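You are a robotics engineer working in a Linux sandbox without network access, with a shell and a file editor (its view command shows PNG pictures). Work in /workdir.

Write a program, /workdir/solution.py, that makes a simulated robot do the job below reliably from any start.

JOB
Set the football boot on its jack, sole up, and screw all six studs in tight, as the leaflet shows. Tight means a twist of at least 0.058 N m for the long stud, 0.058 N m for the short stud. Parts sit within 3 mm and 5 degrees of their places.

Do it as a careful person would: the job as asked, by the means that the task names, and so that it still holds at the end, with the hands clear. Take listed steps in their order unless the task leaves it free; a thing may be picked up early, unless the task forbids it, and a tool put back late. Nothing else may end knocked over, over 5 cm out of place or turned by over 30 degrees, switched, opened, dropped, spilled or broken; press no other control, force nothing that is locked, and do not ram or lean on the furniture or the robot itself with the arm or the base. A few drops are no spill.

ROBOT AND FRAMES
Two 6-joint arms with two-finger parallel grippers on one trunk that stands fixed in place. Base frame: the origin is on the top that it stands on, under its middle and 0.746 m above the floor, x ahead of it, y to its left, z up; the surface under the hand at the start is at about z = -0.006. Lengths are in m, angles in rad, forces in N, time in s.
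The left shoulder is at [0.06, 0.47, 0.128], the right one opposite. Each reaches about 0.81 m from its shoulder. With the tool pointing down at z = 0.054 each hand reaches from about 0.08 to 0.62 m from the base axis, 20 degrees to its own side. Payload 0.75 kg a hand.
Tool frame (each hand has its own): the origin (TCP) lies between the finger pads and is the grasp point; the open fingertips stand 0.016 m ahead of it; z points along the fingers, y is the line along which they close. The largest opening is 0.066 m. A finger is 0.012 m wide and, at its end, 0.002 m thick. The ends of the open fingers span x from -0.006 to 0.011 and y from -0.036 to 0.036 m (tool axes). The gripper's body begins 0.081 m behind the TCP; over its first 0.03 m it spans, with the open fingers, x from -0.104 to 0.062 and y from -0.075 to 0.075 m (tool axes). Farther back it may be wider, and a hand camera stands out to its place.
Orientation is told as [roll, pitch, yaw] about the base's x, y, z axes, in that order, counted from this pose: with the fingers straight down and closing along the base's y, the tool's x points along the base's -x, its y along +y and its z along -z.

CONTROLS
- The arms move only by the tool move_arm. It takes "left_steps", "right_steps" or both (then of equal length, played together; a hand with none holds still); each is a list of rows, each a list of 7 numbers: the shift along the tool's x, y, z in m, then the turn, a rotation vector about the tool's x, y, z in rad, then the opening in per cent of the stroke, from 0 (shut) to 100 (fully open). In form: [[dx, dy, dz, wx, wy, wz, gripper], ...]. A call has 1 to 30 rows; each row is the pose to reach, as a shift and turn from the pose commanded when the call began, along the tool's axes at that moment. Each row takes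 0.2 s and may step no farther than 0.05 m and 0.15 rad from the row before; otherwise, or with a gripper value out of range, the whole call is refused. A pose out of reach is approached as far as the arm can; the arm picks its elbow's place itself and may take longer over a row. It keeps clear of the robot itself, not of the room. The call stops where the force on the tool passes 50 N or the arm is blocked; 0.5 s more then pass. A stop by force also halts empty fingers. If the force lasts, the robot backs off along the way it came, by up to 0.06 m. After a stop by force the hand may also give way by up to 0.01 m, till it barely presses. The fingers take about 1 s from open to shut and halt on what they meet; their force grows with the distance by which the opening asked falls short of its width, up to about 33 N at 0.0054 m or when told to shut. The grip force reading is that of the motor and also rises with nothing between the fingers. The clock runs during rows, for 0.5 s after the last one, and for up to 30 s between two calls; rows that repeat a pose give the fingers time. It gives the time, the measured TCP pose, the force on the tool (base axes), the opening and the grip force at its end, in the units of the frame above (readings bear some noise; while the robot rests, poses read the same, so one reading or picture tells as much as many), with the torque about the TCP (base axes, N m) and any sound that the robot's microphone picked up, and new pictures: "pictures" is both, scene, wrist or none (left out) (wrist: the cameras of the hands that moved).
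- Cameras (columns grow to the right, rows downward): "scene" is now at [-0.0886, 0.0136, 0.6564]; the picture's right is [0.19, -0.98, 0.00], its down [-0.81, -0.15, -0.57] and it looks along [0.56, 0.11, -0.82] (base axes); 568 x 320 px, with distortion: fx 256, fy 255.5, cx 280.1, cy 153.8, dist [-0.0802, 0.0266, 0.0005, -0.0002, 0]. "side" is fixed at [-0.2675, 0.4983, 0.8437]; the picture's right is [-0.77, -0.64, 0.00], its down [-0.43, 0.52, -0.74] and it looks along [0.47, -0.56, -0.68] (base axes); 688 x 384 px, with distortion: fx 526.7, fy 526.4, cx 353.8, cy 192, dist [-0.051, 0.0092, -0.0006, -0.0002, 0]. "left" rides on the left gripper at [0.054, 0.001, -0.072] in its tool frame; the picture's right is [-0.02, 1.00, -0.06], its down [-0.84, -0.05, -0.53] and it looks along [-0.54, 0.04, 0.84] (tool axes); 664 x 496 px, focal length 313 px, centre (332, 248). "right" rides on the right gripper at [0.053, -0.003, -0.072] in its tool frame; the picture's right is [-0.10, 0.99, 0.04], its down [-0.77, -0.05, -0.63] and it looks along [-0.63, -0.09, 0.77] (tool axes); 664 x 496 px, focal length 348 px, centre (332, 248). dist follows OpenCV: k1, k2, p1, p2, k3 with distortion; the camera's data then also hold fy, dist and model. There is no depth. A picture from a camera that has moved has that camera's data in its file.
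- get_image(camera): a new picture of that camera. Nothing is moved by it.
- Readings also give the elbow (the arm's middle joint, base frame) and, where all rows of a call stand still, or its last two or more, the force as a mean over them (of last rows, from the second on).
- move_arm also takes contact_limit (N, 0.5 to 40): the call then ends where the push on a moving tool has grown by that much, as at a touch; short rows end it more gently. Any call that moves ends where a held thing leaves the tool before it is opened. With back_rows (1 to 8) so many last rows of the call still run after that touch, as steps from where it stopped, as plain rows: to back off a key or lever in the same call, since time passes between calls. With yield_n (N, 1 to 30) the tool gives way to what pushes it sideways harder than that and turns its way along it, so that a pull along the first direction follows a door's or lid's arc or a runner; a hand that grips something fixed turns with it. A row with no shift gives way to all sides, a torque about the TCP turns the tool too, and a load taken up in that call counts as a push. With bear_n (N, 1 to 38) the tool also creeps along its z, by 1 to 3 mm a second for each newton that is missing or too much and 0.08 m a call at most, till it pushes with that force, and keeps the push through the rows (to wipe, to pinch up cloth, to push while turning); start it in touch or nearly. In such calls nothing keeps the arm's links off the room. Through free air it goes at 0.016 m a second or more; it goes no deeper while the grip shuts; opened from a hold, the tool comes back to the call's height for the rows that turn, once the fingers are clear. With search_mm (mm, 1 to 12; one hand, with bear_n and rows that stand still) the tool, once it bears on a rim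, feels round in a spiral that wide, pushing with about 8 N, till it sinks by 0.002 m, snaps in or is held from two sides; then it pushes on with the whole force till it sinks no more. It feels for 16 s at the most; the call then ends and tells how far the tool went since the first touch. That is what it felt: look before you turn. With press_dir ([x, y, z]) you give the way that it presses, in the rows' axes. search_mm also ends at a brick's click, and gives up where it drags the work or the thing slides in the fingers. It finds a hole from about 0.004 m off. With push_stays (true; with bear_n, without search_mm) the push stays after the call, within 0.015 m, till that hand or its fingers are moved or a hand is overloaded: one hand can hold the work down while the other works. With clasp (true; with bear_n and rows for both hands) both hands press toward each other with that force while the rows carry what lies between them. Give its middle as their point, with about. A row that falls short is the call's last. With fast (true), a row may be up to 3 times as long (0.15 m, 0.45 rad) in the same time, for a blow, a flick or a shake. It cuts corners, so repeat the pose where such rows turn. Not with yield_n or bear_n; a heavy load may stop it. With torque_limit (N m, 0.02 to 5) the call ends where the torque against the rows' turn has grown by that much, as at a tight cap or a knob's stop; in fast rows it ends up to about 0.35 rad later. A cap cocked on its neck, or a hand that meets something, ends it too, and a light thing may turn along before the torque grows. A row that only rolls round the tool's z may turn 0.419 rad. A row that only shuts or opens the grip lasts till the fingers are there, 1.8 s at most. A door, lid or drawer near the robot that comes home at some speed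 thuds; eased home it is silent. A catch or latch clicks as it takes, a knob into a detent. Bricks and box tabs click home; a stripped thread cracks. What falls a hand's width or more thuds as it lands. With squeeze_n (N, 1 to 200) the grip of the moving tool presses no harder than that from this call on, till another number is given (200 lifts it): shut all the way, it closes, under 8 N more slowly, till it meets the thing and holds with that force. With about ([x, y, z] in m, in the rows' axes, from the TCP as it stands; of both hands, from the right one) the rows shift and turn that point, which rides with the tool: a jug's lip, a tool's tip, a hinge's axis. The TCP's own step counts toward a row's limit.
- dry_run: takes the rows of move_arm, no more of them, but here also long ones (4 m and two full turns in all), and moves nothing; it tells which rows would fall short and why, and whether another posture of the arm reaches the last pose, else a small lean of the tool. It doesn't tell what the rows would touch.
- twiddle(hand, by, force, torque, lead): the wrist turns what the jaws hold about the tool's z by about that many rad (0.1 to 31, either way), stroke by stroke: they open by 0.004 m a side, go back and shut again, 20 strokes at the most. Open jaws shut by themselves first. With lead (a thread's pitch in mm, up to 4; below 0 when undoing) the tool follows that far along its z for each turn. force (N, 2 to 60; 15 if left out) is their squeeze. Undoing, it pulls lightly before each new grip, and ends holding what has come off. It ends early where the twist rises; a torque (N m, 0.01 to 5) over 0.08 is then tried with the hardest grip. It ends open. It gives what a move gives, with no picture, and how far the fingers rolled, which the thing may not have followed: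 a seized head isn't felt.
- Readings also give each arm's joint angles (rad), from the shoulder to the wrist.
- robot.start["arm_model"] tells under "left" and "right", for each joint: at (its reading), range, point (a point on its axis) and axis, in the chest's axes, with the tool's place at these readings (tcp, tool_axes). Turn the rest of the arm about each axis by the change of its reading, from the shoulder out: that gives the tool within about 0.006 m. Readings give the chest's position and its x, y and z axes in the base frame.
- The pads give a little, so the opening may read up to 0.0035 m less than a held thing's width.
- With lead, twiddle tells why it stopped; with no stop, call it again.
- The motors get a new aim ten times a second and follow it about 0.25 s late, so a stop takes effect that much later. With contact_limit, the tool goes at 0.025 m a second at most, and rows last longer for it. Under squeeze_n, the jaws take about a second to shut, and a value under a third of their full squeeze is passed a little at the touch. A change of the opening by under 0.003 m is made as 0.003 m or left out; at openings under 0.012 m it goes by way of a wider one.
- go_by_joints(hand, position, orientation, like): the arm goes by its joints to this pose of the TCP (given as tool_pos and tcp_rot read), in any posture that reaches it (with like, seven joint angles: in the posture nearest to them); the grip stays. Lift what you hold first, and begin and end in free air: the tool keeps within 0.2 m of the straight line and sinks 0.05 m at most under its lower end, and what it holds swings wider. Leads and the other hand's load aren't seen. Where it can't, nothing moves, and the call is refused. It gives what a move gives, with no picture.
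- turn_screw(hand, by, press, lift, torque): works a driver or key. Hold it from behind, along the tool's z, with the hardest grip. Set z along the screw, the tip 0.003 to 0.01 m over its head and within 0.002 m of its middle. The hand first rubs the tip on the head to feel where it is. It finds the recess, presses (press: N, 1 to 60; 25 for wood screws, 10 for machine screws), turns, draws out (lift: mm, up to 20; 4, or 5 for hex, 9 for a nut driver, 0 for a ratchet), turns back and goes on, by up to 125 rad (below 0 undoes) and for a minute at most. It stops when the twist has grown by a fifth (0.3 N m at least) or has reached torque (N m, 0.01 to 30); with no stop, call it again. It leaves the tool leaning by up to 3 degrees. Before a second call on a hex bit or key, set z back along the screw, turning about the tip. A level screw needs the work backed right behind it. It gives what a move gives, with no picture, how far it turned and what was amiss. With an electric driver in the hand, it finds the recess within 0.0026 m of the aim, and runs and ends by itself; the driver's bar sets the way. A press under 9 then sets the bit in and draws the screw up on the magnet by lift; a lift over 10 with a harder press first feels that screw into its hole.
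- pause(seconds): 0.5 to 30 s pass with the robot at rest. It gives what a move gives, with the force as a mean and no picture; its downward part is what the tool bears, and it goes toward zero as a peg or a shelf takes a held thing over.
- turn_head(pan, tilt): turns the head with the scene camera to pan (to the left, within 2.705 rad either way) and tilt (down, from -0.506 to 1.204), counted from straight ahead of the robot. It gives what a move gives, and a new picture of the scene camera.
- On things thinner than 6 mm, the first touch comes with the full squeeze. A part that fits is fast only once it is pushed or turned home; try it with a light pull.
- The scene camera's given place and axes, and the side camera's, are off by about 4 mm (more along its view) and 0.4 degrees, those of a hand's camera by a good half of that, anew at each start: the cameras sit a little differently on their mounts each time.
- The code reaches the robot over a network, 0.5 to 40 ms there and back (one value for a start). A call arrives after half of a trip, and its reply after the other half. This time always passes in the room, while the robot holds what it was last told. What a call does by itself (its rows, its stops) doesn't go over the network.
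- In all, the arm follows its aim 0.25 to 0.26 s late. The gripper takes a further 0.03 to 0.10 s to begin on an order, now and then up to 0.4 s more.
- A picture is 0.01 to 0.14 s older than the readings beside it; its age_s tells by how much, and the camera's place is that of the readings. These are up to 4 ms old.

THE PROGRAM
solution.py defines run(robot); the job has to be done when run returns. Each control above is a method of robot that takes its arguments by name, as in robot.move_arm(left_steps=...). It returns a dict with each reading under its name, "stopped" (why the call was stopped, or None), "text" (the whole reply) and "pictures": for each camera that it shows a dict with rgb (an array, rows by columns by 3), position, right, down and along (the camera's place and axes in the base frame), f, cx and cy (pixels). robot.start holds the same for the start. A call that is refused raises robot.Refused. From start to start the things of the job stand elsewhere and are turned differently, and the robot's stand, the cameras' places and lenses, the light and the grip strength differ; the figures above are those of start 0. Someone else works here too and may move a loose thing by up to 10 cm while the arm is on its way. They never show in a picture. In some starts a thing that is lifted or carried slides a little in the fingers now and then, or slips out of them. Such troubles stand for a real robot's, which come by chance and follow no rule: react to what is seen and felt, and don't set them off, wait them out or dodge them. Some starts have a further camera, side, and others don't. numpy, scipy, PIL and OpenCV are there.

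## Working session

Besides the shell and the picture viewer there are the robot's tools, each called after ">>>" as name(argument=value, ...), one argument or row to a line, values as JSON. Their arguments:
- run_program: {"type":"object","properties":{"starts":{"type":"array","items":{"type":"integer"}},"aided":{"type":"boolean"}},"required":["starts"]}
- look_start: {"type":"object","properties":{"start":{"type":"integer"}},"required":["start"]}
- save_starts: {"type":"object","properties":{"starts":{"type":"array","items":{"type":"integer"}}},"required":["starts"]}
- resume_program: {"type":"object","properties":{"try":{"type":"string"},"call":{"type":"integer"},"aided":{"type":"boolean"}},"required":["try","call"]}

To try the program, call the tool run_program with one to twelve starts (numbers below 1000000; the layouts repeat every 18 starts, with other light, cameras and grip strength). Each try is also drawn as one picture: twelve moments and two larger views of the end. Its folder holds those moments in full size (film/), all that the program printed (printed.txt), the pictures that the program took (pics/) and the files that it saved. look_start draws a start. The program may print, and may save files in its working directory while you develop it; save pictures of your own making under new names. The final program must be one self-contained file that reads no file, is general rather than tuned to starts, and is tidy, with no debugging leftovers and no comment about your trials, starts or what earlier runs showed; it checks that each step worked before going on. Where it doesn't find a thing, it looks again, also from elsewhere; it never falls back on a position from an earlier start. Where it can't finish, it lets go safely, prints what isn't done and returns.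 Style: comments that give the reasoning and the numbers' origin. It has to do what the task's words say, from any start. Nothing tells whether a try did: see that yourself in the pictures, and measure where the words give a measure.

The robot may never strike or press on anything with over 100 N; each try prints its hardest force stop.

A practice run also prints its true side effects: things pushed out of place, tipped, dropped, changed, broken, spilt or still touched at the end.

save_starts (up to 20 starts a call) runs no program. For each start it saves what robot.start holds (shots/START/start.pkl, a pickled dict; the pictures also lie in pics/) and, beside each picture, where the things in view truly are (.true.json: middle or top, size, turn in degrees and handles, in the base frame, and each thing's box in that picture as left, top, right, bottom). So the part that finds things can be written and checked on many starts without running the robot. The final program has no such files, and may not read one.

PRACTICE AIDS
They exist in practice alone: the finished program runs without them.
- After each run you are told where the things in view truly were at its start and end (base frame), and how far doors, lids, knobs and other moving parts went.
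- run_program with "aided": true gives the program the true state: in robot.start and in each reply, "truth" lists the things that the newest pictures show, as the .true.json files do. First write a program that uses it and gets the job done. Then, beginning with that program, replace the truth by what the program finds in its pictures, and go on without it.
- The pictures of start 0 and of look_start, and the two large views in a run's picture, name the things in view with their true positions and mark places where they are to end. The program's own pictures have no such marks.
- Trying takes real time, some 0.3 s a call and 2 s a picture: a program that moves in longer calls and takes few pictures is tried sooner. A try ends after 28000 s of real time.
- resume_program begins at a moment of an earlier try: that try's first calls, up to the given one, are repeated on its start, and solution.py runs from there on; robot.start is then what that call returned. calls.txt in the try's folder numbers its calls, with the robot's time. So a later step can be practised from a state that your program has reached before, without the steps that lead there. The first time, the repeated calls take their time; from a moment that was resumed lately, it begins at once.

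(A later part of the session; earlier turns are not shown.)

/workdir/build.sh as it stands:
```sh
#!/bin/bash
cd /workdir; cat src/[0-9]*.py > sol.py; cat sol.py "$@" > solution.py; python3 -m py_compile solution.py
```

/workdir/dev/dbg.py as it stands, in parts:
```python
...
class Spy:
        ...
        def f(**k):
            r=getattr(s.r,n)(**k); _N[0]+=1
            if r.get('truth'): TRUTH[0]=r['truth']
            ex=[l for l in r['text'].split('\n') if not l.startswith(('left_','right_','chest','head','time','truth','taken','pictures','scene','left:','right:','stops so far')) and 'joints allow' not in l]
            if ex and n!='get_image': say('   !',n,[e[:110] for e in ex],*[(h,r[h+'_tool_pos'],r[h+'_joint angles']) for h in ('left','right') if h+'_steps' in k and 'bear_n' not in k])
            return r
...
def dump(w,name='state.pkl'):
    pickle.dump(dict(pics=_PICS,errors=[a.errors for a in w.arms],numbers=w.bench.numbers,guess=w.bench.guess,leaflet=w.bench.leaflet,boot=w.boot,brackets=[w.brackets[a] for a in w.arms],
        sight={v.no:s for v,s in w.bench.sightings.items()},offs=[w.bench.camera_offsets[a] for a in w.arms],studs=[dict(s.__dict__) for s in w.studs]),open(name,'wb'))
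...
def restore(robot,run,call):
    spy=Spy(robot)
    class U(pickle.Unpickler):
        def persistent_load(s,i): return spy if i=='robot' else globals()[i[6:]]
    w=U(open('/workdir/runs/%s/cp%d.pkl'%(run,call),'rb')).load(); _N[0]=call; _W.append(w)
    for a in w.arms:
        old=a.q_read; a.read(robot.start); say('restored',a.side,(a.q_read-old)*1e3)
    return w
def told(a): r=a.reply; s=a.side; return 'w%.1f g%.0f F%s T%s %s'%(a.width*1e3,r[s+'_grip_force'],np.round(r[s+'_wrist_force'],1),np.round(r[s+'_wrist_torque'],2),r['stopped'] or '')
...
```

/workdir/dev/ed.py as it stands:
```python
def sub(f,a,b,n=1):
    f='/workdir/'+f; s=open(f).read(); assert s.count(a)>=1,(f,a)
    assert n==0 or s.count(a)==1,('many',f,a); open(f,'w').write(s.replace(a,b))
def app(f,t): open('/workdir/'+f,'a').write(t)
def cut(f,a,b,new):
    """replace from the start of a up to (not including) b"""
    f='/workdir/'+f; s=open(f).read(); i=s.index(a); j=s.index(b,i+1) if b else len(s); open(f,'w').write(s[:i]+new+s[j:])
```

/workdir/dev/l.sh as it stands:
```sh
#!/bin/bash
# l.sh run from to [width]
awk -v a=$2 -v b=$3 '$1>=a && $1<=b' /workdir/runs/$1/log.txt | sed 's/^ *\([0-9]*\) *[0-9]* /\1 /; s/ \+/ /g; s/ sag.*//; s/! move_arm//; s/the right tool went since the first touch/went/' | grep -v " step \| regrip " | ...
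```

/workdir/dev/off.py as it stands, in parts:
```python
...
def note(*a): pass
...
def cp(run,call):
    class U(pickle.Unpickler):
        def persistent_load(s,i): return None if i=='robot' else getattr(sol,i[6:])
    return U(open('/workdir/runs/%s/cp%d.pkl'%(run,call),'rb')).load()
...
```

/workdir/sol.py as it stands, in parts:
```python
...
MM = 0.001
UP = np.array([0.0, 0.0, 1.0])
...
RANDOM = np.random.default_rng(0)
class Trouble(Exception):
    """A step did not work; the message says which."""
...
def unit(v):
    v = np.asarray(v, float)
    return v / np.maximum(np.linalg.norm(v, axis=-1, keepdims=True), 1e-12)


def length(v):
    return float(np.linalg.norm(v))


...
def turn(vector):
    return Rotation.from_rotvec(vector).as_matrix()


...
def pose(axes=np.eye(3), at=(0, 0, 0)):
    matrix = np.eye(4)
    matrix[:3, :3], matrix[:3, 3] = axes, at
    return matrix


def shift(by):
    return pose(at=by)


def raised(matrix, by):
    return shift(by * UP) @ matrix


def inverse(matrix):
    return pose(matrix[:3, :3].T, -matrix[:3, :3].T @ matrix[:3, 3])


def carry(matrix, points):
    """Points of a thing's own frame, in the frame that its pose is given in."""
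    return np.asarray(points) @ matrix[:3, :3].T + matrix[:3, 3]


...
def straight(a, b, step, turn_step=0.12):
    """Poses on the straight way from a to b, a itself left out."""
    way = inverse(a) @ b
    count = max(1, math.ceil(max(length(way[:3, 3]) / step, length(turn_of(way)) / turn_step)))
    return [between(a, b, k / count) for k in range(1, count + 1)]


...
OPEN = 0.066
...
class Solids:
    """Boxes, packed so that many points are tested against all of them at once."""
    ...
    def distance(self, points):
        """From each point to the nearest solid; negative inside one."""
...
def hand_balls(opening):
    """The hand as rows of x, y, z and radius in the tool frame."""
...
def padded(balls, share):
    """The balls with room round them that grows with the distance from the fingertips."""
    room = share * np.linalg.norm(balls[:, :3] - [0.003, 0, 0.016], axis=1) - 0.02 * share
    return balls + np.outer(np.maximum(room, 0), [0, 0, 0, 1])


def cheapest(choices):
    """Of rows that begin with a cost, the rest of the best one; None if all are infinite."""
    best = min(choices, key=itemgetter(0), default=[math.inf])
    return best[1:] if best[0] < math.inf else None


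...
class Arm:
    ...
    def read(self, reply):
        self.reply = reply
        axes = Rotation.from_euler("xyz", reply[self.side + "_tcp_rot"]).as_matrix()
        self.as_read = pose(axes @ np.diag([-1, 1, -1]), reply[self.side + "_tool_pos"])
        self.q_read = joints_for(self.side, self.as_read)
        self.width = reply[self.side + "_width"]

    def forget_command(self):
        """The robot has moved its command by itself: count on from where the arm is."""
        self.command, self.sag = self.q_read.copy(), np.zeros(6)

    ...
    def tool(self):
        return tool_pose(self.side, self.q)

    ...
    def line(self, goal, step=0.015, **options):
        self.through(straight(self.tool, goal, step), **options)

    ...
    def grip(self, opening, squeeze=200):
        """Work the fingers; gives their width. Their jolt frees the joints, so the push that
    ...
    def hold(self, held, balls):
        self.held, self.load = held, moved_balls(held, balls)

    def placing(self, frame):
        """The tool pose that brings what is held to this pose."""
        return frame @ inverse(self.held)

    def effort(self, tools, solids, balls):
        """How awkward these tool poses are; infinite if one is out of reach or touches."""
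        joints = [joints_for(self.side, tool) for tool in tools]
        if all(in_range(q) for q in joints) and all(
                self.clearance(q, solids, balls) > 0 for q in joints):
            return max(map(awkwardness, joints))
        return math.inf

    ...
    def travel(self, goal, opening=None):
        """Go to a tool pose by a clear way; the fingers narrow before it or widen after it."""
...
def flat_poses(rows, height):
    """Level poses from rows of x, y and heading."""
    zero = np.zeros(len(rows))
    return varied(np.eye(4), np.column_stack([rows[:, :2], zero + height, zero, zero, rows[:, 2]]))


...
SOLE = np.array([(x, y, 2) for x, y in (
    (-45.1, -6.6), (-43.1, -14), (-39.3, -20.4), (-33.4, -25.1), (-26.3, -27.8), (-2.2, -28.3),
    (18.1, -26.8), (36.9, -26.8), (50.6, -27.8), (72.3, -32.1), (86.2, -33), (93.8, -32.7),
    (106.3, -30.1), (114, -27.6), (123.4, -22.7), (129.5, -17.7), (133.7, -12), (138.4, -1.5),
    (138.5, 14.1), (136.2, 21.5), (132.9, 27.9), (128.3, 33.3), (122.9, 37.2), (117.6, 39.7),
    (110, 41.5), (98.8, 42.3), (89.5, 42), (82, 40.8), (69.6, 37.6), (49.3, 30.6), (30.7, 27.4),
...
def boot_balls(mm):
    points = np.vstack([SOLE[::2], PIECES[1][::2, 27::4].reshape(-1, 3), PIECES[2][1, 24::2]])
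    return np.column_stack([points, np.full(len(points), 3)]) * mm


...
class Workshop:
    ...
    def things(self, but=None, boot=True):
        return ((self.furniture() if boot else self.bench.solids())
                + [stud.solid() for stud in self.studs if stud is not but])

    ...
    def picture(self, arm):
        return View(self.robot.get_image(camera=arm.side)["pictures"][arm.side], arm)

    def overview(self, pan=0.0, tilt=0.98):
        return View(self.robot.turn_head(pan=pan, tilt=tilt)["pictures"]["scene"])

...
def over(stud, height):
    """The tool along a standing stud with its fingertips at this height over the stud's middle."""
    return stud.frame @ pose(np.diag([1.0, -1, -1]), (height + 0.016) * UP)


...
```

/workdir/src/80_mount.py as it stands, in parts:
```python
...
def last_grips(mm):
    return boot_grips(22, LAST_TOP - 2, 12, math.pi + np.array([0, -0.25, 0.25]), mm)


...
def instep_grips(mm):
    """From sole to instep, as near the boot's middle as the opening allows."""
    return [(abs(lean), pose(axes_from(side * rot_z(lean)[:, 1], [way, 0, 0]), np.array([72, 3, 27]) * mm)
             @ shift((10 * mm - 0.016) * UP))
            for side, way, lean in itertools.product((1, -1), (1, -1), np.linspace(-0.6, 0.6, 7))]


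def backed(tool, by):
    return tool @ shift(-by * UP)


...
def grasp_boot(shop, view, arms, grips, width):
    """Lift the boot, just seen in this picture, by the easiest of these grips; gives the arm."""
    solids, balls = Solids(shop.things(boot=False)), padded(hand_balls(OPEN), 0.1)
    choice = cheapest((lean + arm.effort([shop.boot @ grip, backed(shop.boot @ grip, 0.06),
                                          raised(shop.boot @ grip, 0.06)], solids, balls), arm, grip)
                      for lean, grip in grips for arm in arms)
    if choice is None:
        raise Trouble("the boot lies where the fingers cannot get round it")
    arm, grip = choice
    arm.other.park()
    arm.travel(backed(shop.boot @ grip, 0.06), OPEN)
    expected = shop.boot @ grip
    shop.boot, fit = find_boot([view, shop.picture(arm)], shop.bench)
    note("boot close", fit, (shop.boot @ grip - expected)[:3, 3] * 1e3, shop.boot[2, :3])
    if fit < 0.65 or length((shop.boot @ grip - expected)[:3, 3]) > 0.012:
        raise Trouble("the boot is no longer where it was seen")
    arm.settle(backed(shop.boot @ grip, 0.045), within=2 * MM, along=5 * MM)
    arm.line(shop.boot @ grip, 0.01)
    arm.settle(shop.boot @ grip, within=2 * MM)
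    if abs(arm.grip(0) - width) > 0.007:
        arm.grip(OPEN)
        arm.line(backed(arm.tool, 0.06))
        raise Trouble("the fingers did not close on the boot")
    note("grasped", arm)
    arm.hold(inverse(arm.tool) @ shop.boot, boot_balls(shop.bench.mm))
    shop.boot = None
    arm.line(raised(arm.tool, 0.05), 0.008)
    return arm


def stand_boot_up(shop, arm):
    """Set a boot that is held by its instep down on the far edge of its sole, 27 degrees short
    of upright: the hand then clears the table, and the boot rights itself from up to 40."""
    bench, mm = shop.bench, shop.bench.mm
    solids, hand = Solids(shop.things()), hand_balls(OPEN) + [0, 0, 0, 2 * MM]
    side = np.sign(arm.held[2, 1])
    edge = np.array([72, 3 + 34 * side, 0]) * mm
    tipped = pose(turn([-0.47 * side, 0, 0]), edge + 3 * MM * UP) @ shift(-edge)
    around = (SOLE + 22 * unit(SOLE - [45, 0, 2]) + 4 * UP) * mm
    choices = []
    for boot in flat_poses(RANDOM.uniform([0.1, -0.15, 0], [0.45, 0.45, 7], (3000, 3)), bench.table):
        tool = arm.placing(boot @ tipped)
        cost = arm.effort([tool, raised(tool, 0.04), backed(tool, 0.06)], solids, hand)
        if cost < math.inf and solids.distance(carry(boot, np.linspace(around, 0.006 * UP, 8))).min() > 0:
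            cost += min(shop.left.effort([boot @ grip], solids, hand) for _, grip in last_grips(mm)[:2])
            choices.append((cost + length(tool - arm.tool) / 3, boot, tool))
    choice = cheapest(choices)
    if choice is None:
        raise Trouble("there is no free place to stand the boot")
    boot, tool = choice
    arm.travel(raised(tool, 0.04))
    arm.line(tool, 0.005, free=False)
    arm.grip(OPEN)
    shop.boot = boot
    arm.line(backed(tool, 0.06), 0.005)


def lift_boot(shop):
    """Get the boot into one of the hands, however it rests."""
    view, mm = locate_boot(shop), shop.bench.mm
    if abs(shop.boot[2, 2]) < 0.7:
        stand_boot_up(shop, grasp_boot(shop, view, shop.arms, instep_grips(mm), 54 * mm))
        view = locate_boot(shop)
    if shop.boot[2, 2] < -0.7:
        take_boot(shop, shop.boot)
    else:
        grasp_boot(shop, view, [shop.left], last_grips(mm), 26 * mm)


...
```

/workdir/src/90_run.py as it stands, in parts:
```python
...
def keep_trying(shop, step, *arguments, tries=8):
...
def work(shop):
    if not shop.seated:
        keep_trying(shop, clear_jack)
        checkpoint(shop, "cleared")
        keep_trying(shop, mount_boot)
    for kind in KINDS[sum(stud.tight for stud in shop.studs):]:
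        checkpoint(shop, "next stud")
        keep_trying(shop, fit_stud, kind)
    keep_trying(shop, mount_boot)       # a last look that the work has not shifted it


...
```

View /workdir/dev/v.png

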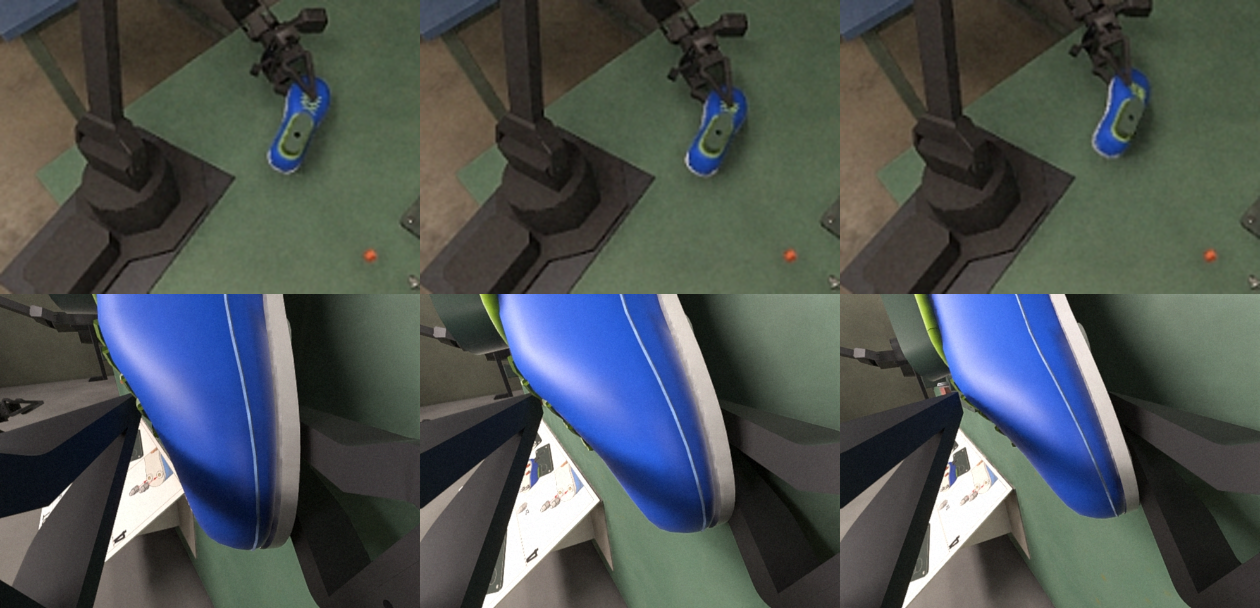

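```bash
cd /workdir && cat > dev/e30.py <<'E'

def run(robot):
    w=restore(robot,'040_start128',122); a=w.left; a.opening=0; a.forget_command()
    def show(tag):
        v=w.overview(0.5,0.95); v2=w.picture(a)
        t=[t for t in TRUTH[0] if 'boot' in t['name']]
        print(tag,t and [t[0][k] for k in ('centre','yaw','tilt')],'w',a.width,'tool',np.round(a.tool[:3,2:].T,3).tolist())
    show('before')
    a.grip(OPEN); show('open')
    t=a.tool; way=-unit(t[:3,2]*[1,1,0])
    for by in (0.04,0.08,0.12):
        a.line(shift(by*way)@t,0.02,free=False); show('back')
E
./build.sh dev/dbg.py dev/e30.py
```

```text
(no output)
```

>>> resume_program(
  try="040_start128",
  call=150,
  aided=true,
)

```text
start 128: the program ran to its end; ended at 393 s after 14 calls; force stops 0; side effects: boot is still touched; picture: runs/042_start128/film.png
truly, at the start (base frame, m): football boot middle [0.244, 0.239, 0.035], turned 150.0 degrees; long stud middle [0.143, 0.042, 0.003], turned 59.0 degrees; long stud middle [0.261, -0.28, 0.003], turned 76.0 degrees; short stud middle [0.107, -0.066, 0.003], turned -162.0 degrees; short stud middle [0.322, -0.028, 0.003], turned 168.0 degrees; short stud middle [0.294, -0.166, 0.003], turned 3.0 degrees; short stud middle [0.144, -0.25, 0.003], turned 143.0 degrees; leaflet middle [0.486, -0.096, 0.128], turned -107.0 degrees
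truly, at the end (base frame, m): football boot middle [0.334, 0.409, 0.042], turned 5.0 degrees; long stud middle [0.143, 0.042, 0.003], turned 59.0 degrees; long stud middle [0.171, -0.268, 0.003], turned 102.0 degrees; short stud middle [0.152, 0.113, 0.003], turned 149.0 degrees; short stud middle [0.268, -0.288, 0.003], turned 149.0 degrees; short stud middle [0.294, -0.166, 0.003], turned 3.0 degrees; short stud middle [0.144, -0.25, 0.003], turned 143.0 degrees
before [[0.29, 0.308, 0.054], 7.0, 157] w 0.0492 tool [[-0.361, -0.84, -0.405], [0.329, 0.322, 0.053]]
open [[0.288, 0.311, 0.043], 8.0, 159] w 0.066 tool [[-0.389, -0.8, -0.457], [0.323, 0.328, 0.038]]
back [[0.295, 0.336, 0.042], 7.0, 163] w 0.066 tool [[-0.441, -0.783, -0.438], [0.33, 0.352, 0.036]]
back [[0.314, 0.374, 0.042], 6.0, 162] w 0.066 tool [[-0.442, -0.777, -0.447], [0.35, 0.39, 0.036]]
back [[0.334, 0.409, 0.042], 5.0, 162] w 0.066 tool [[-0.442, -0.775, -0.452], [0.37, 0.426, 0.037]]
```

```bash
cd /workdir && python3 - <<'E'
s=open('dev/e30.py').read()
i=s.index('    for by in')
s=s[:i]+'''    a.line(shift(0.1*way+0.015*UP)@t,0.12,free=False,fast=True); show('back')
'''
open('dev/e30.py','w').write(s)
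E
./build.sh dev/dbg.py dev/e30.py
```

```text
(no output)
```

>>> resume_program(
  try="040_start128",
  call=150,
  aided=true,
)

```text
start 128: the program ran to its end; ended at 388 s after 8 calls; force stops 0; side effects: boot is still touched; picture: runs/043_start128/film.png
truly, at the start (base frame, m): football boot middle [0.244, 0.239, 0.035], turned 150.0 degrees; long stud middle [0.143, 0.042, 0.003], turned 59.0 degrees; long stud middle [0.261, -0.28, 0.003], turned 76.0 degrees; short stud middle [0.107, -0.066, 0.003], turned -162.0 degrees; short stud middle [0.322, -0.028, 0.003], turned 168.0 degrees; short stud middle [0.294, -0.166, 0.003], turned 3.0 degrees; short stud middle [0.144, -0.25, 0.003], turned 143.0 degrees; leaflet middle [0.486, -0.096, 0.128], turned -107.0 degrees
truly, at the end (base frame, m): football boot middle [0.327, 0.402, 0.046], turned 7.0 degrees; long stud middle [0.143, 0.042, 0.003], turned 59.0 degrees; long stud middle [0.171, -0.268, 0.003], turned 102.0 degrees; short stud middle [0.152, 0.113, 0.003], turned 149.0 degrees; short stud middle [0.268, -0.288, 0.003], turned 149.0 degrees; short stud middle [0.294, -0.166, 0.003], turned 3.0 degrees; short stud middle [0.144, -0.25, 0.003], turned 143.0 degrees
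before [[0.29, 0.308, 0.054], 7.0, 157] w 0.0492 tool [[-0.361, -0.84, -0.405], [0.329, 0.322, 0.053]]
open [[0.288, 0.311, 0.043], 8.0, 159] w 0.066 tool [[-0.389, -0.8, -0.457], [0.323, 0.328, 0.038]]
back [[0.327, 0.402, 0.046], 7.0, 161] w 0.066 tool [[-0.424, -0.763, -0.488], [0.361, 0.419, 0.043]]
```

```bash
cd /workdir && python3 - <<'E'
s=open('dev/e30.py').read()
i=s.index('    a.line(shift(0.1')
s=s[:i]+'''    tip=min((carry(t,[0.003,s*OPEN/2,0.016]) for s in (1,-1)),key=itemgetter(2)); print(tip)
    for k in (1,2,3,4):
        a.line(pose(turn(0.22*k*np.cross(way,UP)),tip+0.02*k*way+0.002*UP)@shift(-tip)@t,0.008,free=False); show('back'); print(told(a))
'''
open('dev/e30.py','w').write(s)
E
./build.sh dev/dbg.py dev/e30.py
```

```text
(no output)
```

>>> resume_program(
  try="040_start128",
  call=150,
  aided=true,
)

```text
start 128: the program crashed; ended at 386 s after 6 calls; force stops 0; side effects: boot is still touched; picture: runs/044_start128/film.png
truly, at the start (base frame, m): football boot middle [0.244, 0.239, 0.035], turned 150.0 degrees; long stud middle [0.143, 0.042, 0.003], turned 59.0 degrees; long stud middle [0.261, -0.28, 0.003], turned 76.0 degrees; short stud middle [0.107, -0.066, 0.003], turned -162.0 degrees; short stud middle [0.322, -0.028, 0.003], turned 168.0 degrees; short stud middle [0.294, -0.166, 0.003], turned 3.0 degrees; short stud middle [0.144, -0.25, 0.003], turned 143.0 degrees; leaflet middle [0.486, -0.096, 0.128], turned -107.0 degrees
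truly, at the end (base frame, m): football boot middle [0.288, 0.311, 0.043], turned 8.0 degrees; long stud middle [0.143, 0.042, 0.003], turned 59.0 degrees; long stud middle [0.171, -0.268, 0.003], turned 102.0 degrees; short stud middle [0.152, 0.113, 0.003], turned 149.0 degrees; short stud middle [0.268, -0.288, 0.003], turned 149.0 degrees; short stud middle [0.294, -0.166, 0.003], turned 3.0 degrees; short stud middle [0.144, -0.25, 0.003], turned 143.0 degrees; leaflet middle [0.486, -0.096, 0.128], turned -107.0 degrees
before [[0.29, 0.308, 0.054], 7.0, 157] w 0.0492 tool [[-0.361, -0.84, -0.405], [0.329, 0.322, 0.053]]
open [[0.288, 0.311, 0.043], 8.0, 159] w 0.066 tool [[-0.389, -0.8, -0.457], [0.323, 0.328, 0.038]]
[0.32 0.33 0.  ]
Traceback (most recent call last):
  File "solution.py", line 2736, in run
    a.line(pose(turn(0.22*k*np.cross(way,UP)),tip+0.02*k*way+0.002*UP)@shift(-tip)@t,0.008,free=False); show('back'); print(told(a))
    ~~~~~~^^^^^^^^^^^^^^^^^^^^^^^^^^^^^^^^^^^^^^^^^^^^^^^^^^^^^^^^^^^^^^^^^^^^^^^^^^^^^^^^^^^^^^^^^^^^
  File "solution.py", line 364, in line
    self.through(straight(self.tool, goal, step), **options)
    ~~~~~~~~~~~~^^^^^^^^^^^^^^^^^^^^^^^^^^^^^^^^^^^^^^^^^^^^
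  File "solution.py", line 359, in through
    stopped = self.follow(path, **options)
  File "solution.py", line 347, in follow
    stopped = self.send(commands + commands[-1:], **options)
  File "solution.py", line 328, in send
    self.read(self.robot.move_arm(**{self.side + "_steps": rows}, **options))
              ~~~~~~~~~~~~~~~~~~~^^^^^^^^^^^^^^^^^^^^^^^^^^^^^^^^^^^^^^^^^^^
  File "solution.py", line 2669, in f
    r=getattr(s.r,n)(**k); _N[0]+=1
Refused: row 1 steps farther than a row can; nothing moved
```

```bash
cd /workdir && sed -i 's/@t,0.008,free/@t,0.003,free/' dev/e30.py && ./build.sh dev/dbg.py dev/e30.py
```

```text
(no output)
```

>>> resume_program(
  try="040_start128",
  call=150,
  aided=true,
)

```text
start 128: the program ran to its end; ended at 400 s after 17 calls; force stops 0; side effects: boot is still touched; picture: runs/045_start128/film.png
truly, at the start (base frame, m): football boot middle [0.244, 0.239, 0.035], turned 150.0 degrees; long stud middle [0.143, 0.042, 0.003], turned 59.0 degrees; long stud middle [0.261, -0.28, 0.003], turned 76.0 degrees; short stud middle [0.107, -0.066, 0.003], turned -162.0 degrees; short stud middle [0.322, -0.028, 0.003], turned 168.0 degrees; short stud middle [0.294, -0.166, 0.003], turned 3.0 degrees; short stud middle [0.144, -0.25, 0.003], turned 143.0 degrees; leaflet middle [0.486, -0.096, 0.128], turned -107.0 degrees
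truly, at the end (base frame, m): football boot middle [0.282, 0.356, 0.026], turned -13.0 degrees; long stud middle [0.143, 0.042, 0.003], turned 59.0 degrees; long stud middle [0.171, -0.268, 0.003], turned 102.0 degrees; short stud middle [0.152, 0.113, 0.003], turned 149.0 degrees; short stud middle [0.268, -0.288, 0.003], turned 149.0 degrees; short stud middle [0.294, -0.166, 0.003], turned 3.0 degrees; short stud middle [0.144, -0.25, 0.003], turned 143.0 degrees
before [[0.29, 0.308, 0.054], 7.0, 157] w 0.0492 tool [[-0.361, -0.84, -0.405], [0.329, 0.322, 0.053]]
open [[0.288, 0.311, 0.043], 8.0, 159] w 0.066 tool [[-0.389, -0.8, -0.457], [0.323, 0.328, 0.038]]
[0.32 0.33 0.  ]
back [[0.285, 0.312, 0.046], 2.0, 143] w 0.066 tool [[-0.35, -0.697, -0.626], [0.322, 0.326, 0.044]]
w66.0 g1 F[ 2.7 -8.4 22.9] T[-1.35  1.22  0.42] 
back [[0.286, 0.34, 0.04], -12.0, 107] w 0.0655 tool [[-0.269, -0.521, -0.81], [0.326, 0.344, 0.031]]
w65.5 g0 F[-0.3 -7.  12.4] T[-0.03  0.19  0.16] 
back [[0.283, 0.346, 0.033], -15.0, 94] w 0.0642 tool [[-0.194, -0.358, -0.913], [0.328, 0.348, 0.026]]
w64.2 g0 F[-4.9 -9.8  9.9] T[-0.15  0.35  0.23] 
back [[0.282, 0.356, 0.026], -13.0, 80] w 0.0649 tool [[-0.077, -0.17, -0.982], [0.335, 0.361, 0.02]]
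w64.9 g0 F[-6.3 -9.5  8.8] T[0.04 0.22 0.08]
```

```bash
cd /workdir && python3 - <<'E'
s=open('dev/e30.py').read()
i=s.index('    tip=min')
s=s[:i]+'''    for by in (0.06,0.09,0.12,0.15):
        a.line(shift(by*(way+0.35*UP))@t,0.005,free=False); show('back')
'''
open('dev/e30.py','w').write(s)
E
./build.sh dev/dbg.py dev/e30.py
```

```text
(no output)
```

>>> resume_program(
  try="040_start128",
  call=150,
  aided=true,
)

```text
start 128: the program ran to its end; ended at 401 s after 17 calls; force stops 0; side effects: none; picture: runs/046_start128/film.png
truly, at the start (base frame, m): football boot middle [0.244, 0.239, 0.035], turned 150.0 degrees; long stud middle [0.143, 0.042, 0.003], turned 59.0 degrees; long stud middle [0.261, -0.28, 0.003], turned 76.0 degrees; short stud middle [0.107, -0.066, 0.003], turned -162.0 degrees; short stud middle [0.322, -0.028, 0.003], turned 168.0 degrees; short stud middle [0.294, -0.166, 0.003], turned 3.0 degrees; short stud middle [0.144, -0.25, 0.003], turned 143.0 degrees; leaflet middle [0.486, -0.096, 0.128], turned -107.0 degrees
truly, at the end (base frame, m): 
before [[0.29, 0.308, 0.054], 7.0, 157] w 0.0492 tool [[-0.361, -0.84, -0.405], [0.329, 0.322, 0.053]]
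open [[0.288, 0.311, 0.043], 8.0, 159] w 0.066 tool [[-0.389, -0.8, -0.457], [0.323, 0.328, 0.038]]
back [[0.304, 0.363, 0.044], 5.0, 155] w 0.066 tool [[-0.427, -0.755, -0.498], [0.341, 0.385, 0.043]]
back [[0.314, 0.37, 0.046], 8.0, 146] w 0.066 tool [[-0.426, -0.754, -0.501], [0.357, 0.41, 0.058]]
back [[0.318, 0.38, 0.045], 9.0, 150] w 0.066 tool [[-0.429, -0.755, -0.496], [0.371, 0.436, 0.067]]
back [[0.318, 0.38, 0.045], 9.0, 150] w 0.066 tool [[-0.427, -0.76, -0.491], [0.385, 0.461, 0.079]]
```

```bash
cd /workdir && cat > dev/t63.py <<'E'
import cv2,numpy as np,sys,os
run=sys.argv[1]; ks=[int(k) for k in sys.argv[2:]]
R=lambda k: cv2.imread('/workdir/runs/%s/v%03d.png'%(run,k))
a=np.hstack([cv2.resize(R(k)[70:230,110:330],(330,240),interpolation=cv2.INTER_CUBIC) for k in ks])
b=np.hstack([cv2.resize(R(k+1),(330,246)) for k in ks])
os.remove('/workdir/dev/v.png'); cv2.imwrite('/workdir/dev/v.png',np.vstack([a,b]))
E
python3 dev/t63.py 046_start128 4 6 8 10
```

```text
(no output)
```

View /workdir/dev/v.png

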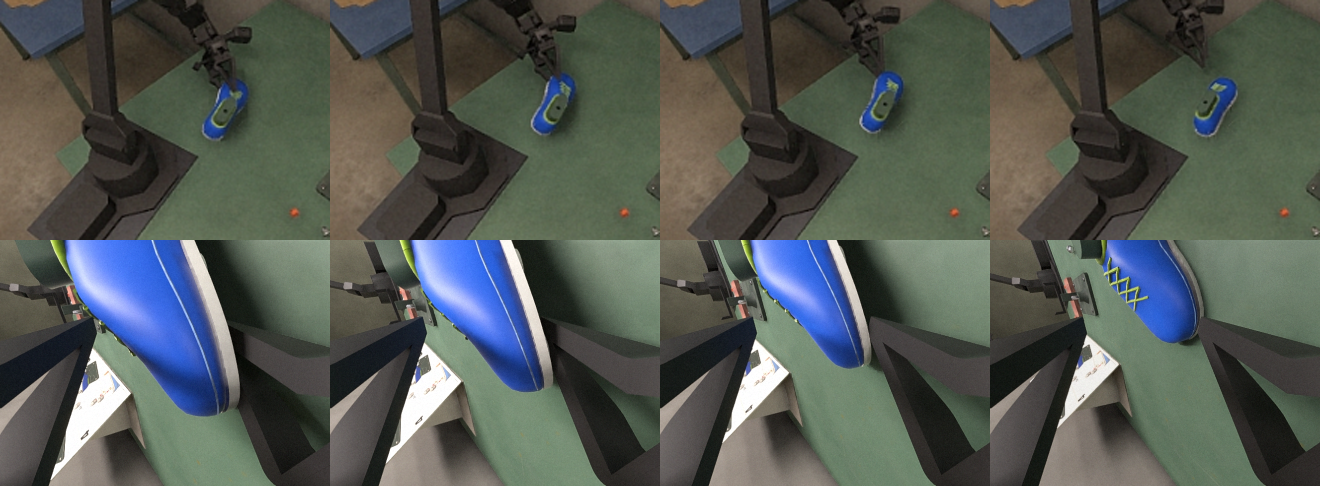

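```bash
cd /workdir && python3 - <<'E'
import sys; sys.path.insert(0,'dev')
from ed import *
cut('src/80_mount.py','def stand_boot_up','def lift_boot','''def stand_boot_up(shop, arm):
    """Set a boot that is held by its instep down on the far edge of its sole, 27 degrees short
    of upright: the hand then clears the table, and the boot rights itself from up to 40.

    It rides along on the lower pad for some 0.06 m, till that has raised it nearly to its
    balance. So the hand draws back far, and rises too gently to tip it over.
    """
    bench, mm = shop.bench, shop.bench.mm
    solids, hand = Solids(shop.things()), hand_balls(OPEN) + [0, 0, 0, 2 * MM]
    side = np.sign(arm.held[2, 1])
    edge, back = np.array([72, 3 + 34 * side, 0]) * mm, np.array([0, -side, 0])
    tipped = pose(turn([-0.47 * side, 0, 0]), edge - 0.06 * back + 3 * MM * UP) @ shift(-edge)
    around = np.linspace((SOLE + 22 * unit(SOLE - [45, 0, 2]) + 4 * UP) * mm, 0.006 * UP, 8)
    around = np.vstack([around, around - 0.06 * back])
    choices = []
    for boot in flat_poses(RANDOM.uniform([0.1, -0.15, 0], [0.45, 0.45, 7], (5000, 3)), bench.table):
        tool, away = (arm.placing(boot @ shift(by * (back + 0.35 * UP)) @ tipped) for by in (0, 0.15))
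        cost = arm.effort([tool, raised(tool, 0.04), *straight(tool, away, 0.04)], solids, hand)
        if cost < math.inf and solids.distance(carry(boot, around)).min() > 0:
            cost += min(shop.left.effort([boot @ grip], solids, hand) for _, grip in last_grips(mm)[:2])
            choices.append((cost + length(tool - arm.tool) / 3, boot, tool, away))
    choice = cheapest(choices)
    if choice is None:
        raise Trouble("there is no free place to stand the boot")
    boot, tool, away = choice
    note("standing up", sum(row[0] < math.inf for row in choices), boot[:3, 3])
    arm.travel(raised(tool, 0.04))
    arm.line(tool, 0.005, free=False)
    arm.grip(OPEN)
    shop.boot = boot
    arm.line(away, 0.005)


''')
sub('src/90_run.py','        keep_trying(shop, mount_boot)\n    for','        keep_trying(shop, mount_boot, tries=12)\n    for')
E
./build.sh dev/dbg.py; cd dev; cat > t64.py <<'E'
# is there a place to stand the boot, for each grip, in each layout?
from off import *
import glob,time
class Stop(Exception): pass
def nt(*a):
    if a[0]=='standing up': raise Stop(a[1])
sol.note=nt
for d in sorted(glob.glob('../runs/040_*'))[::2]:
    calls=sorted(int(f.split('cp')[-1][:-4]) for f in glob.glob(d+'/cp*'))
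    s=cp(d.split('/')[-1],calls[1]); s.boot=None; out=[]; t0=time.time()
    for arm in s.arms:
      for k,(lean,g) in enumerate(instep_grips(s.bench.mm)):
        if k%7 not in (1,3,5): continue
        arm.hold(inverse(g),boot_balls(s.bench.mm))
        try: stand_boot_up(s,arm)
        except Stop as e: out.append(e.args[0])
        except Trouble: out.append(0)
      arm.held=None
    print(d[-3:],out,'%.1f'%((time.time()-t0)/24))
E
python3 t64.py
```

```text
120 [102, 100, 74, 101, 61, 66, 159, 147, 126, 163, 174, 149, 0, 1, 2, 0, 1, 0, 3, 1, 0, 1, 0, 0] 2.4
122 [482, 412, 323, 452, 375, 275, 501, 501, 541, 549, 526, 503, 1, 0, 2, 3, 4, 1, 10, 9, 6, 1, 0, 0] 2.8
124 [359, 288, 276, 316, 232, 213, 352, 340, 313, 358, 357, 358, 0, 0, 0, 2, 2, 0, 8, 15, 6, 4, 0, 0] 2.7
126 [241, 170, 125, 206, 112, 127, 196, 214, 190, 200, 213, 187, 3, 1, 0, 8, 14, 1, 11, 23, 17, 9, 2, 2] 2.6
128 [639, 493, 424, 599, 489, 437, 634, 662, 637, 680, 661, 600, 3, 0, 6, 10, 6, 3, 14, 17, 9, 2, 4, 2] 3.0
130 [99, 95, 66, 95, 69, 60, 118, 158, 139, 147, 164, 147, 0, 0, 0, 1, 1, 0, 6, 11, 3, 0, 0, 0] 2.9
```

```bash
cd /workdir && python3 - <<'E'
import sys; sys.path.insert(0,'dev')
from ed import *
cut('src/80_mount.py','    """Lift the boot, just seen','    if choice is None:','''    """Lift the boot, just seen in this picture, by the easiest of these grips. Gives the arm:
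    the first of these that can."""
    solids, balls = Solids(shop.things(boot=False)), padded(hand_balls(OPEN), 0.1)
    choice = cheapest((9 * rank + lean + arm.effort(
        [shop.boot @ grip, backed(shop.boot @ grip, 0.06), raised(shop.boot @ grip, 0.06)], solids, balls),
        arm, grip) for lean, grip in grips for rank, arm in enumerate(arms))
''')
E
cat > dev/e31.py <<'E'

def run(robot):
    w=restore(robot,'040_start128',122); a=w.left; a.opening=0; a.forget_command(); w.boot=None
    keep_trying(w,mount_boot); print(w.seated); dump(w)
E
./build.sh dev/dbg.py dev/e31.py
```

```text
(no output)
```

>>> resume_program(
  try="040_start128",
  call=133,
  aided=true,
)

```text
start 128: the program crashed; ended at 555 s after 86 calls; force stops 0; side effects: the hand isn't clear of boot; picture: runs/047_start128/film.png
truly, at the start (base frame, m): football boot middle [0.244, 0.239, 0.035], turned 150.0 degrees; long stud middle [0.143, 0.042, 0.003], turned 59.0 degrees; long stud middle [0.261, -0.28, 0.003], turned 76.0 degrees; short stud middle [0.107, -0.066, 0.003], turned -162.0 degrees; short stud middle [0.322, -0.028, 0.003], turned 168.0 degrees; short stud middle [0.294, -0.166, 0.003], turned 3.0 degrees; short stud middle [0.144, -0.25, 0.003], turned 143.0 degrees; leaflet middle [0.486, -0.096, 0.128], turned -107.0 degrees
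truly, at the end (base frame, m): football boot middle [0.459, 0.439, 0.024], turned 36.0 degrees; long stud middle [0.143, 0.042, 0.003], turned 59.0 degrees; long stud middle [0.171, -0.268, 0.003], turned 102.0 degrees; short stud middle [0.152, 0.113, 0.003], turned 149.0 degrees; short stud middle [0.268, -0.288, 0.003], turned 149.0 degrees; short stud middle [0.294, -0.166, 0.003], turned 3.0 degrees; short stud middle [0.144, -0.25, 0.003], turned 143.0 degrees
Traceback (most recent call last):
  File "solution.py", line 2734, in run
    keep_trying(w,mount_boot); print(w.seated); dump(w)
    ~~~~~~~~~~~^^^^^^^^^^^^^^
  File "solution.py", line 2619, in keep_trying
    raise Trouble(reason)
<run_path>.Trouble: the boot is no longer where it was seen
```

```bash
cd /workdir && dev/l.sh $(ls runs | tail -1) 0 999 130; grep -l "030_start38" dev/e*.py
```

```text
122 restored left [ -258.64 638.4 399.85 -1454.64 -214.67 -1971.51]
122 restored right [-1070.2 -151.85 -623.77 610.96 875.48 1646.26]
127 seated 0 0.111 [-0.53 -4.99 -6.14] [0. 0. 0.02]
131 boot 0.961 0.014 [-0.03 1. -0.08]
133 boot close 0.929 [-9. -0.13 13.83] [ 0.07 1. -0.04]
133 TROUBLE the boot is no longer where it was seen
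135 boot 0.954 0.012 [0.06 1. 0.04]
137 boot close 0.942 [ 3.82 -0.65 6.78] [-0.06 0.99 -0.08]
140 grasped w52.7 g33 F[ 0.7 -2. 0.6] T[0.03 0.11 0.01]
141 standing up 705 [ 0.27 0.32 -0. ]
148 boot 0.905 0.061 [ 0.31 0.95 -0.01]
150 boot 0.957 0.033 [-0. 0.99 -0.17]
152 boot 0.957 0.009 [ 0.12 0.95 -0.27]
152 TROUBLE the boot lies where the fingers cannot get round it
154 boot 0.951 0.013 [ 0.1 0.98 -0.18]
156 boot close 0.941 [-2.77 -1.09 4.37] [ 0.15 0.97 -0.19]
159 grasped w54.1 g33 F[0.5 0.1 0.1] T[-0.18 -0.09 -0.04]
160 standing up 641 [ 0.34 0.44 -0. ]
168 boot 0.888 0.053 [ 0.2 0.97 -0.1 ]
170 boot 0.905 0.033 [0.38 0.92 0.11]
172 boot 0.898 0.006 [0.07 0.98 0.2 ]
172 TROUBLE the boot lies where the fingers cannot get round it
174 boot 0.911 0.011 [0.2 0.96 0.19]
174 TROUBLE the boot lies where the fingers cannot get round it
176 boot 0.892 0.047 [ 0.67 -0.64 0.38]
178 boot 0.887 0.056 [ 0.04 1. -0.04]
180 boot 0.902 0.022 [0.36 0.93 0.08]
184 boot close 0.891 [12.41 20.32 2.87] [ 0.05 0.99 -0.12]
184 TROUBLE the boot is no longer where it was seen
186 boot 0.897 0.040 [0.33 0.94 0.02]
188 boot 0.874 0.007 [0.21 0.97 0.08]
188 TROUBLE the boot lies where the fingers cannot get round it
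190 boot 0.894 0.003 [0.47 0.88 0.03]
192 boot close 0.879 [-2.35 -6.32 6.56] [0.48 0.87 0.11]
203 TROUBLE the fingers did not close on the boot
205 boot 0.887 0.024 [0.33 0.94 0.02]
208 boot close 0.874 [-1.09 -5.71 11.61] [0.35 0.93 0.04]
208 TROUBLE the boot is no longer where it was seen
dev/e21.py
```

```bash
cd /workdir && cp -r src dev/src_ctx12 && sed -n 140,250p src/50_boot.py; cat dev/e21.py
```

```text
    near = [np.nonzero(np.linalg.norm(np.cross(rays, place - view.eye), axis=1) < reach)[0]
            for place in carry(expected, sockets)]
    ends = np.vstack([sockets, LAST_TOP * mm * UP])
    best, found = 3, None
    for three in map(list, itertools.combinations(range(6), 3)):
        for chosen in map(list, itertools.product(*(near[k] for k in three))):
            if len(set(chosen)) < 3 or len({k % 2 for k in three}) < 2:
                continue
            _, turns, shifts = cv2.solveP3P(sockets[three], flat[chosen], np.eye(3), None,
                                            cv2.SOLVEPNP_AP3P)
            for vector, at in zip(turns, shifts):
                boot = view.camera @ pose(cv2.Rodrigues(vector)[0], at.ravel())
                off = np.linalg.norm(carry(boot, ends) - carry(expected, ends), axis=1).max()
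                if off < 2 * reach:
                    gaps = np.cross(rays, carry(boot, sockets)[:, None] - view.eye)
                    gaps = np.linalg.norm(gaps, axis=2).min(1) / (2.5 * MM)
                    value = np.sum((gaps < 1) * (1 - 0.3 * gaps)) - 0.3 * off / reach
                    if value > best:
                        best, found = value, boot
    return found


def find_sole(view, expected, mm, reach, lean=0.3):
    """The boot's pose from four or more of its sockets, or None.

    `lean` is how far, in rad, it may be expected to be tilted from the expected pose.
    """
    boot = match_sole(view, expected, mm, reach)
    return None if boot is None else refine_sole(view, boot, expected, mm, lean)


def refine_sole(view, boot, expected, mm, lean):
    edges, places, pixels = outline(ring(INSERT * mm), 0.6 * MM), [], []
    for socket in SOCKETS * mm:
        frame = boot @ shift(socket)
        if view.sees(carry(frame, edges[0])).mean() > 0.8:
            pixel, fit = find_shape(view, frame, edges, 1 + 2.5 * MM * view.pixels_per_m(frame[:3, 3]))
            if fit > 0.42:
                places.append(socket)
                pixels.append(pixel)
    if len(places) < 4:
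        return None

    def misses(change):
        trial = varied(boot, change[None])[0]
        tilt = np.cross(trial[:3, 2], expected[:3, 2])
        return np.r_[(view.project(carry(trial, places)) - pixels).ravel() / 0.4, tilt / lean]

    result = least_squares(misses, np.zeros(6), loss="soft_l1", x_scale=[MM] * 3 + [0.01] * 3)
    return varied(boot, result.x[None])[0]


def sole_edges(eye):
    """The edges of the sole that show from this eye, all in the boot's frame and in mm."""
    points, ways = outline(SOLE, 2)
    facing = np.sum(np.cross(ways, UP) * unit(eye - points), 1) > 0.05
    rings = [outline(socket + ring(radius), spacing) for socket in SOCKETS
             for radius, spacing in ((INSERT, 1), (BOSS, 4))]
    return joined([(points, ways), (points[facing] + (WELT - 2) * UP, ways[facing])] + rings)


def seen_edges(view, boot, mm, hiding):
    points, ways = sole_edges(carry(inverse(boot), view.eye) / mm)
    seen = view.sees(carry(boot, points * mm), hiding)
    return points[seen] * mm, ways[seen]


def track_sole(view, boot, mm, hiding):
    """The pose of a boot that lies within 6 mm of this one, and how well its sole fits."""
    points, ways = seen_edges(view, boot, mm, hiding)
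    if len(points) < 20:
        return boot, 0.0
    middle = points.mean(0)
    frame, edges = boot @ shift(middle), (points - middle, ways)
    # The unknowns: two shifts in the sole's plane, one along the line of sight, and the heading.
    changes = np.eye(6)[[0, 1, 2, 5]]
    changes[2, :3] = unit(carry(inverse(frame), view.eye))

    def score(rows, sigma=2.0):
        return view.edge_match(varied(frame, rows @ changes), *edges, sigma).mean(1)

    steps = np.arange(-6, 7) * MM
    rows = grid(steps, steps, [0], [-0.03, 0, 0.03]).reshape(-1, 4)
    best, _ = climb(score, rows[np.argmax(score(rows))], [0.5 * MM, 0.5 * MM, 1.5 * MM, 0.012], 6, 80)
    best, fit = climb(lambda rows: score(rows, 1.0), best, [0.2 * MM, 0.2 * MM, 0.75 * MM, 0.004], 6, 80)
    return varied(frame, best[None] @ changes)[0] @ shift(-middle), fit


def close_in(view, frame, edges, change, spread):
    """The frame, shifted and turned freely till its edges fit best, and that fit."""
    for sigma, share in ((5, 1), (2.5, 0.4), (1.2, 0.15)):
        change, fit = climb(lambda rows: view.edge_match(varied(frame, rows), *edges, sigma).mean(1),
                            change, share * np.array(spread), 10, 150)
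    return varied(frame, change[None])[0], fit


def fit_held_sole(view, held, mm):
    """The pose in the tool frame of a boot that may have slid or pivoted there, and its fit."""
    pads = shift(0.008 * UP)
    points, ways = sole_edges(carry(inverse(view.tool @ held), view.eye) / mm)
    edges = carry(inverse(pads) @ held, points * mm), ways @ held[:3, :3].T
    spread = [2 * MM, 0.7 * MM, 2 * MM, 0.035, 0.05, 0.035]
    frame, fit = max((close_in(view, view.tool @ pads, edges, pivot * np.eye(6)[4], spread)
                      for pivot in np.linspace(-0.4, 0.4, 11)), key=itemgetter(1))
    return inverse(view.tool) @ frame @ inverse(pads) @ held, fit


def run(robot):
    w=restore(robot,'030_start38',97); _N[0]=137; w.boot=None; w.right.opening=0; w.left.opening=OPEN
    for a in w.arms: a.forget_command()
    try: keep_trying(w,mount_boot,tries=3)
    except Exception: say(traceback.format_exc()); print(traceback.format_exc()[-300:])
    dump(w)
```

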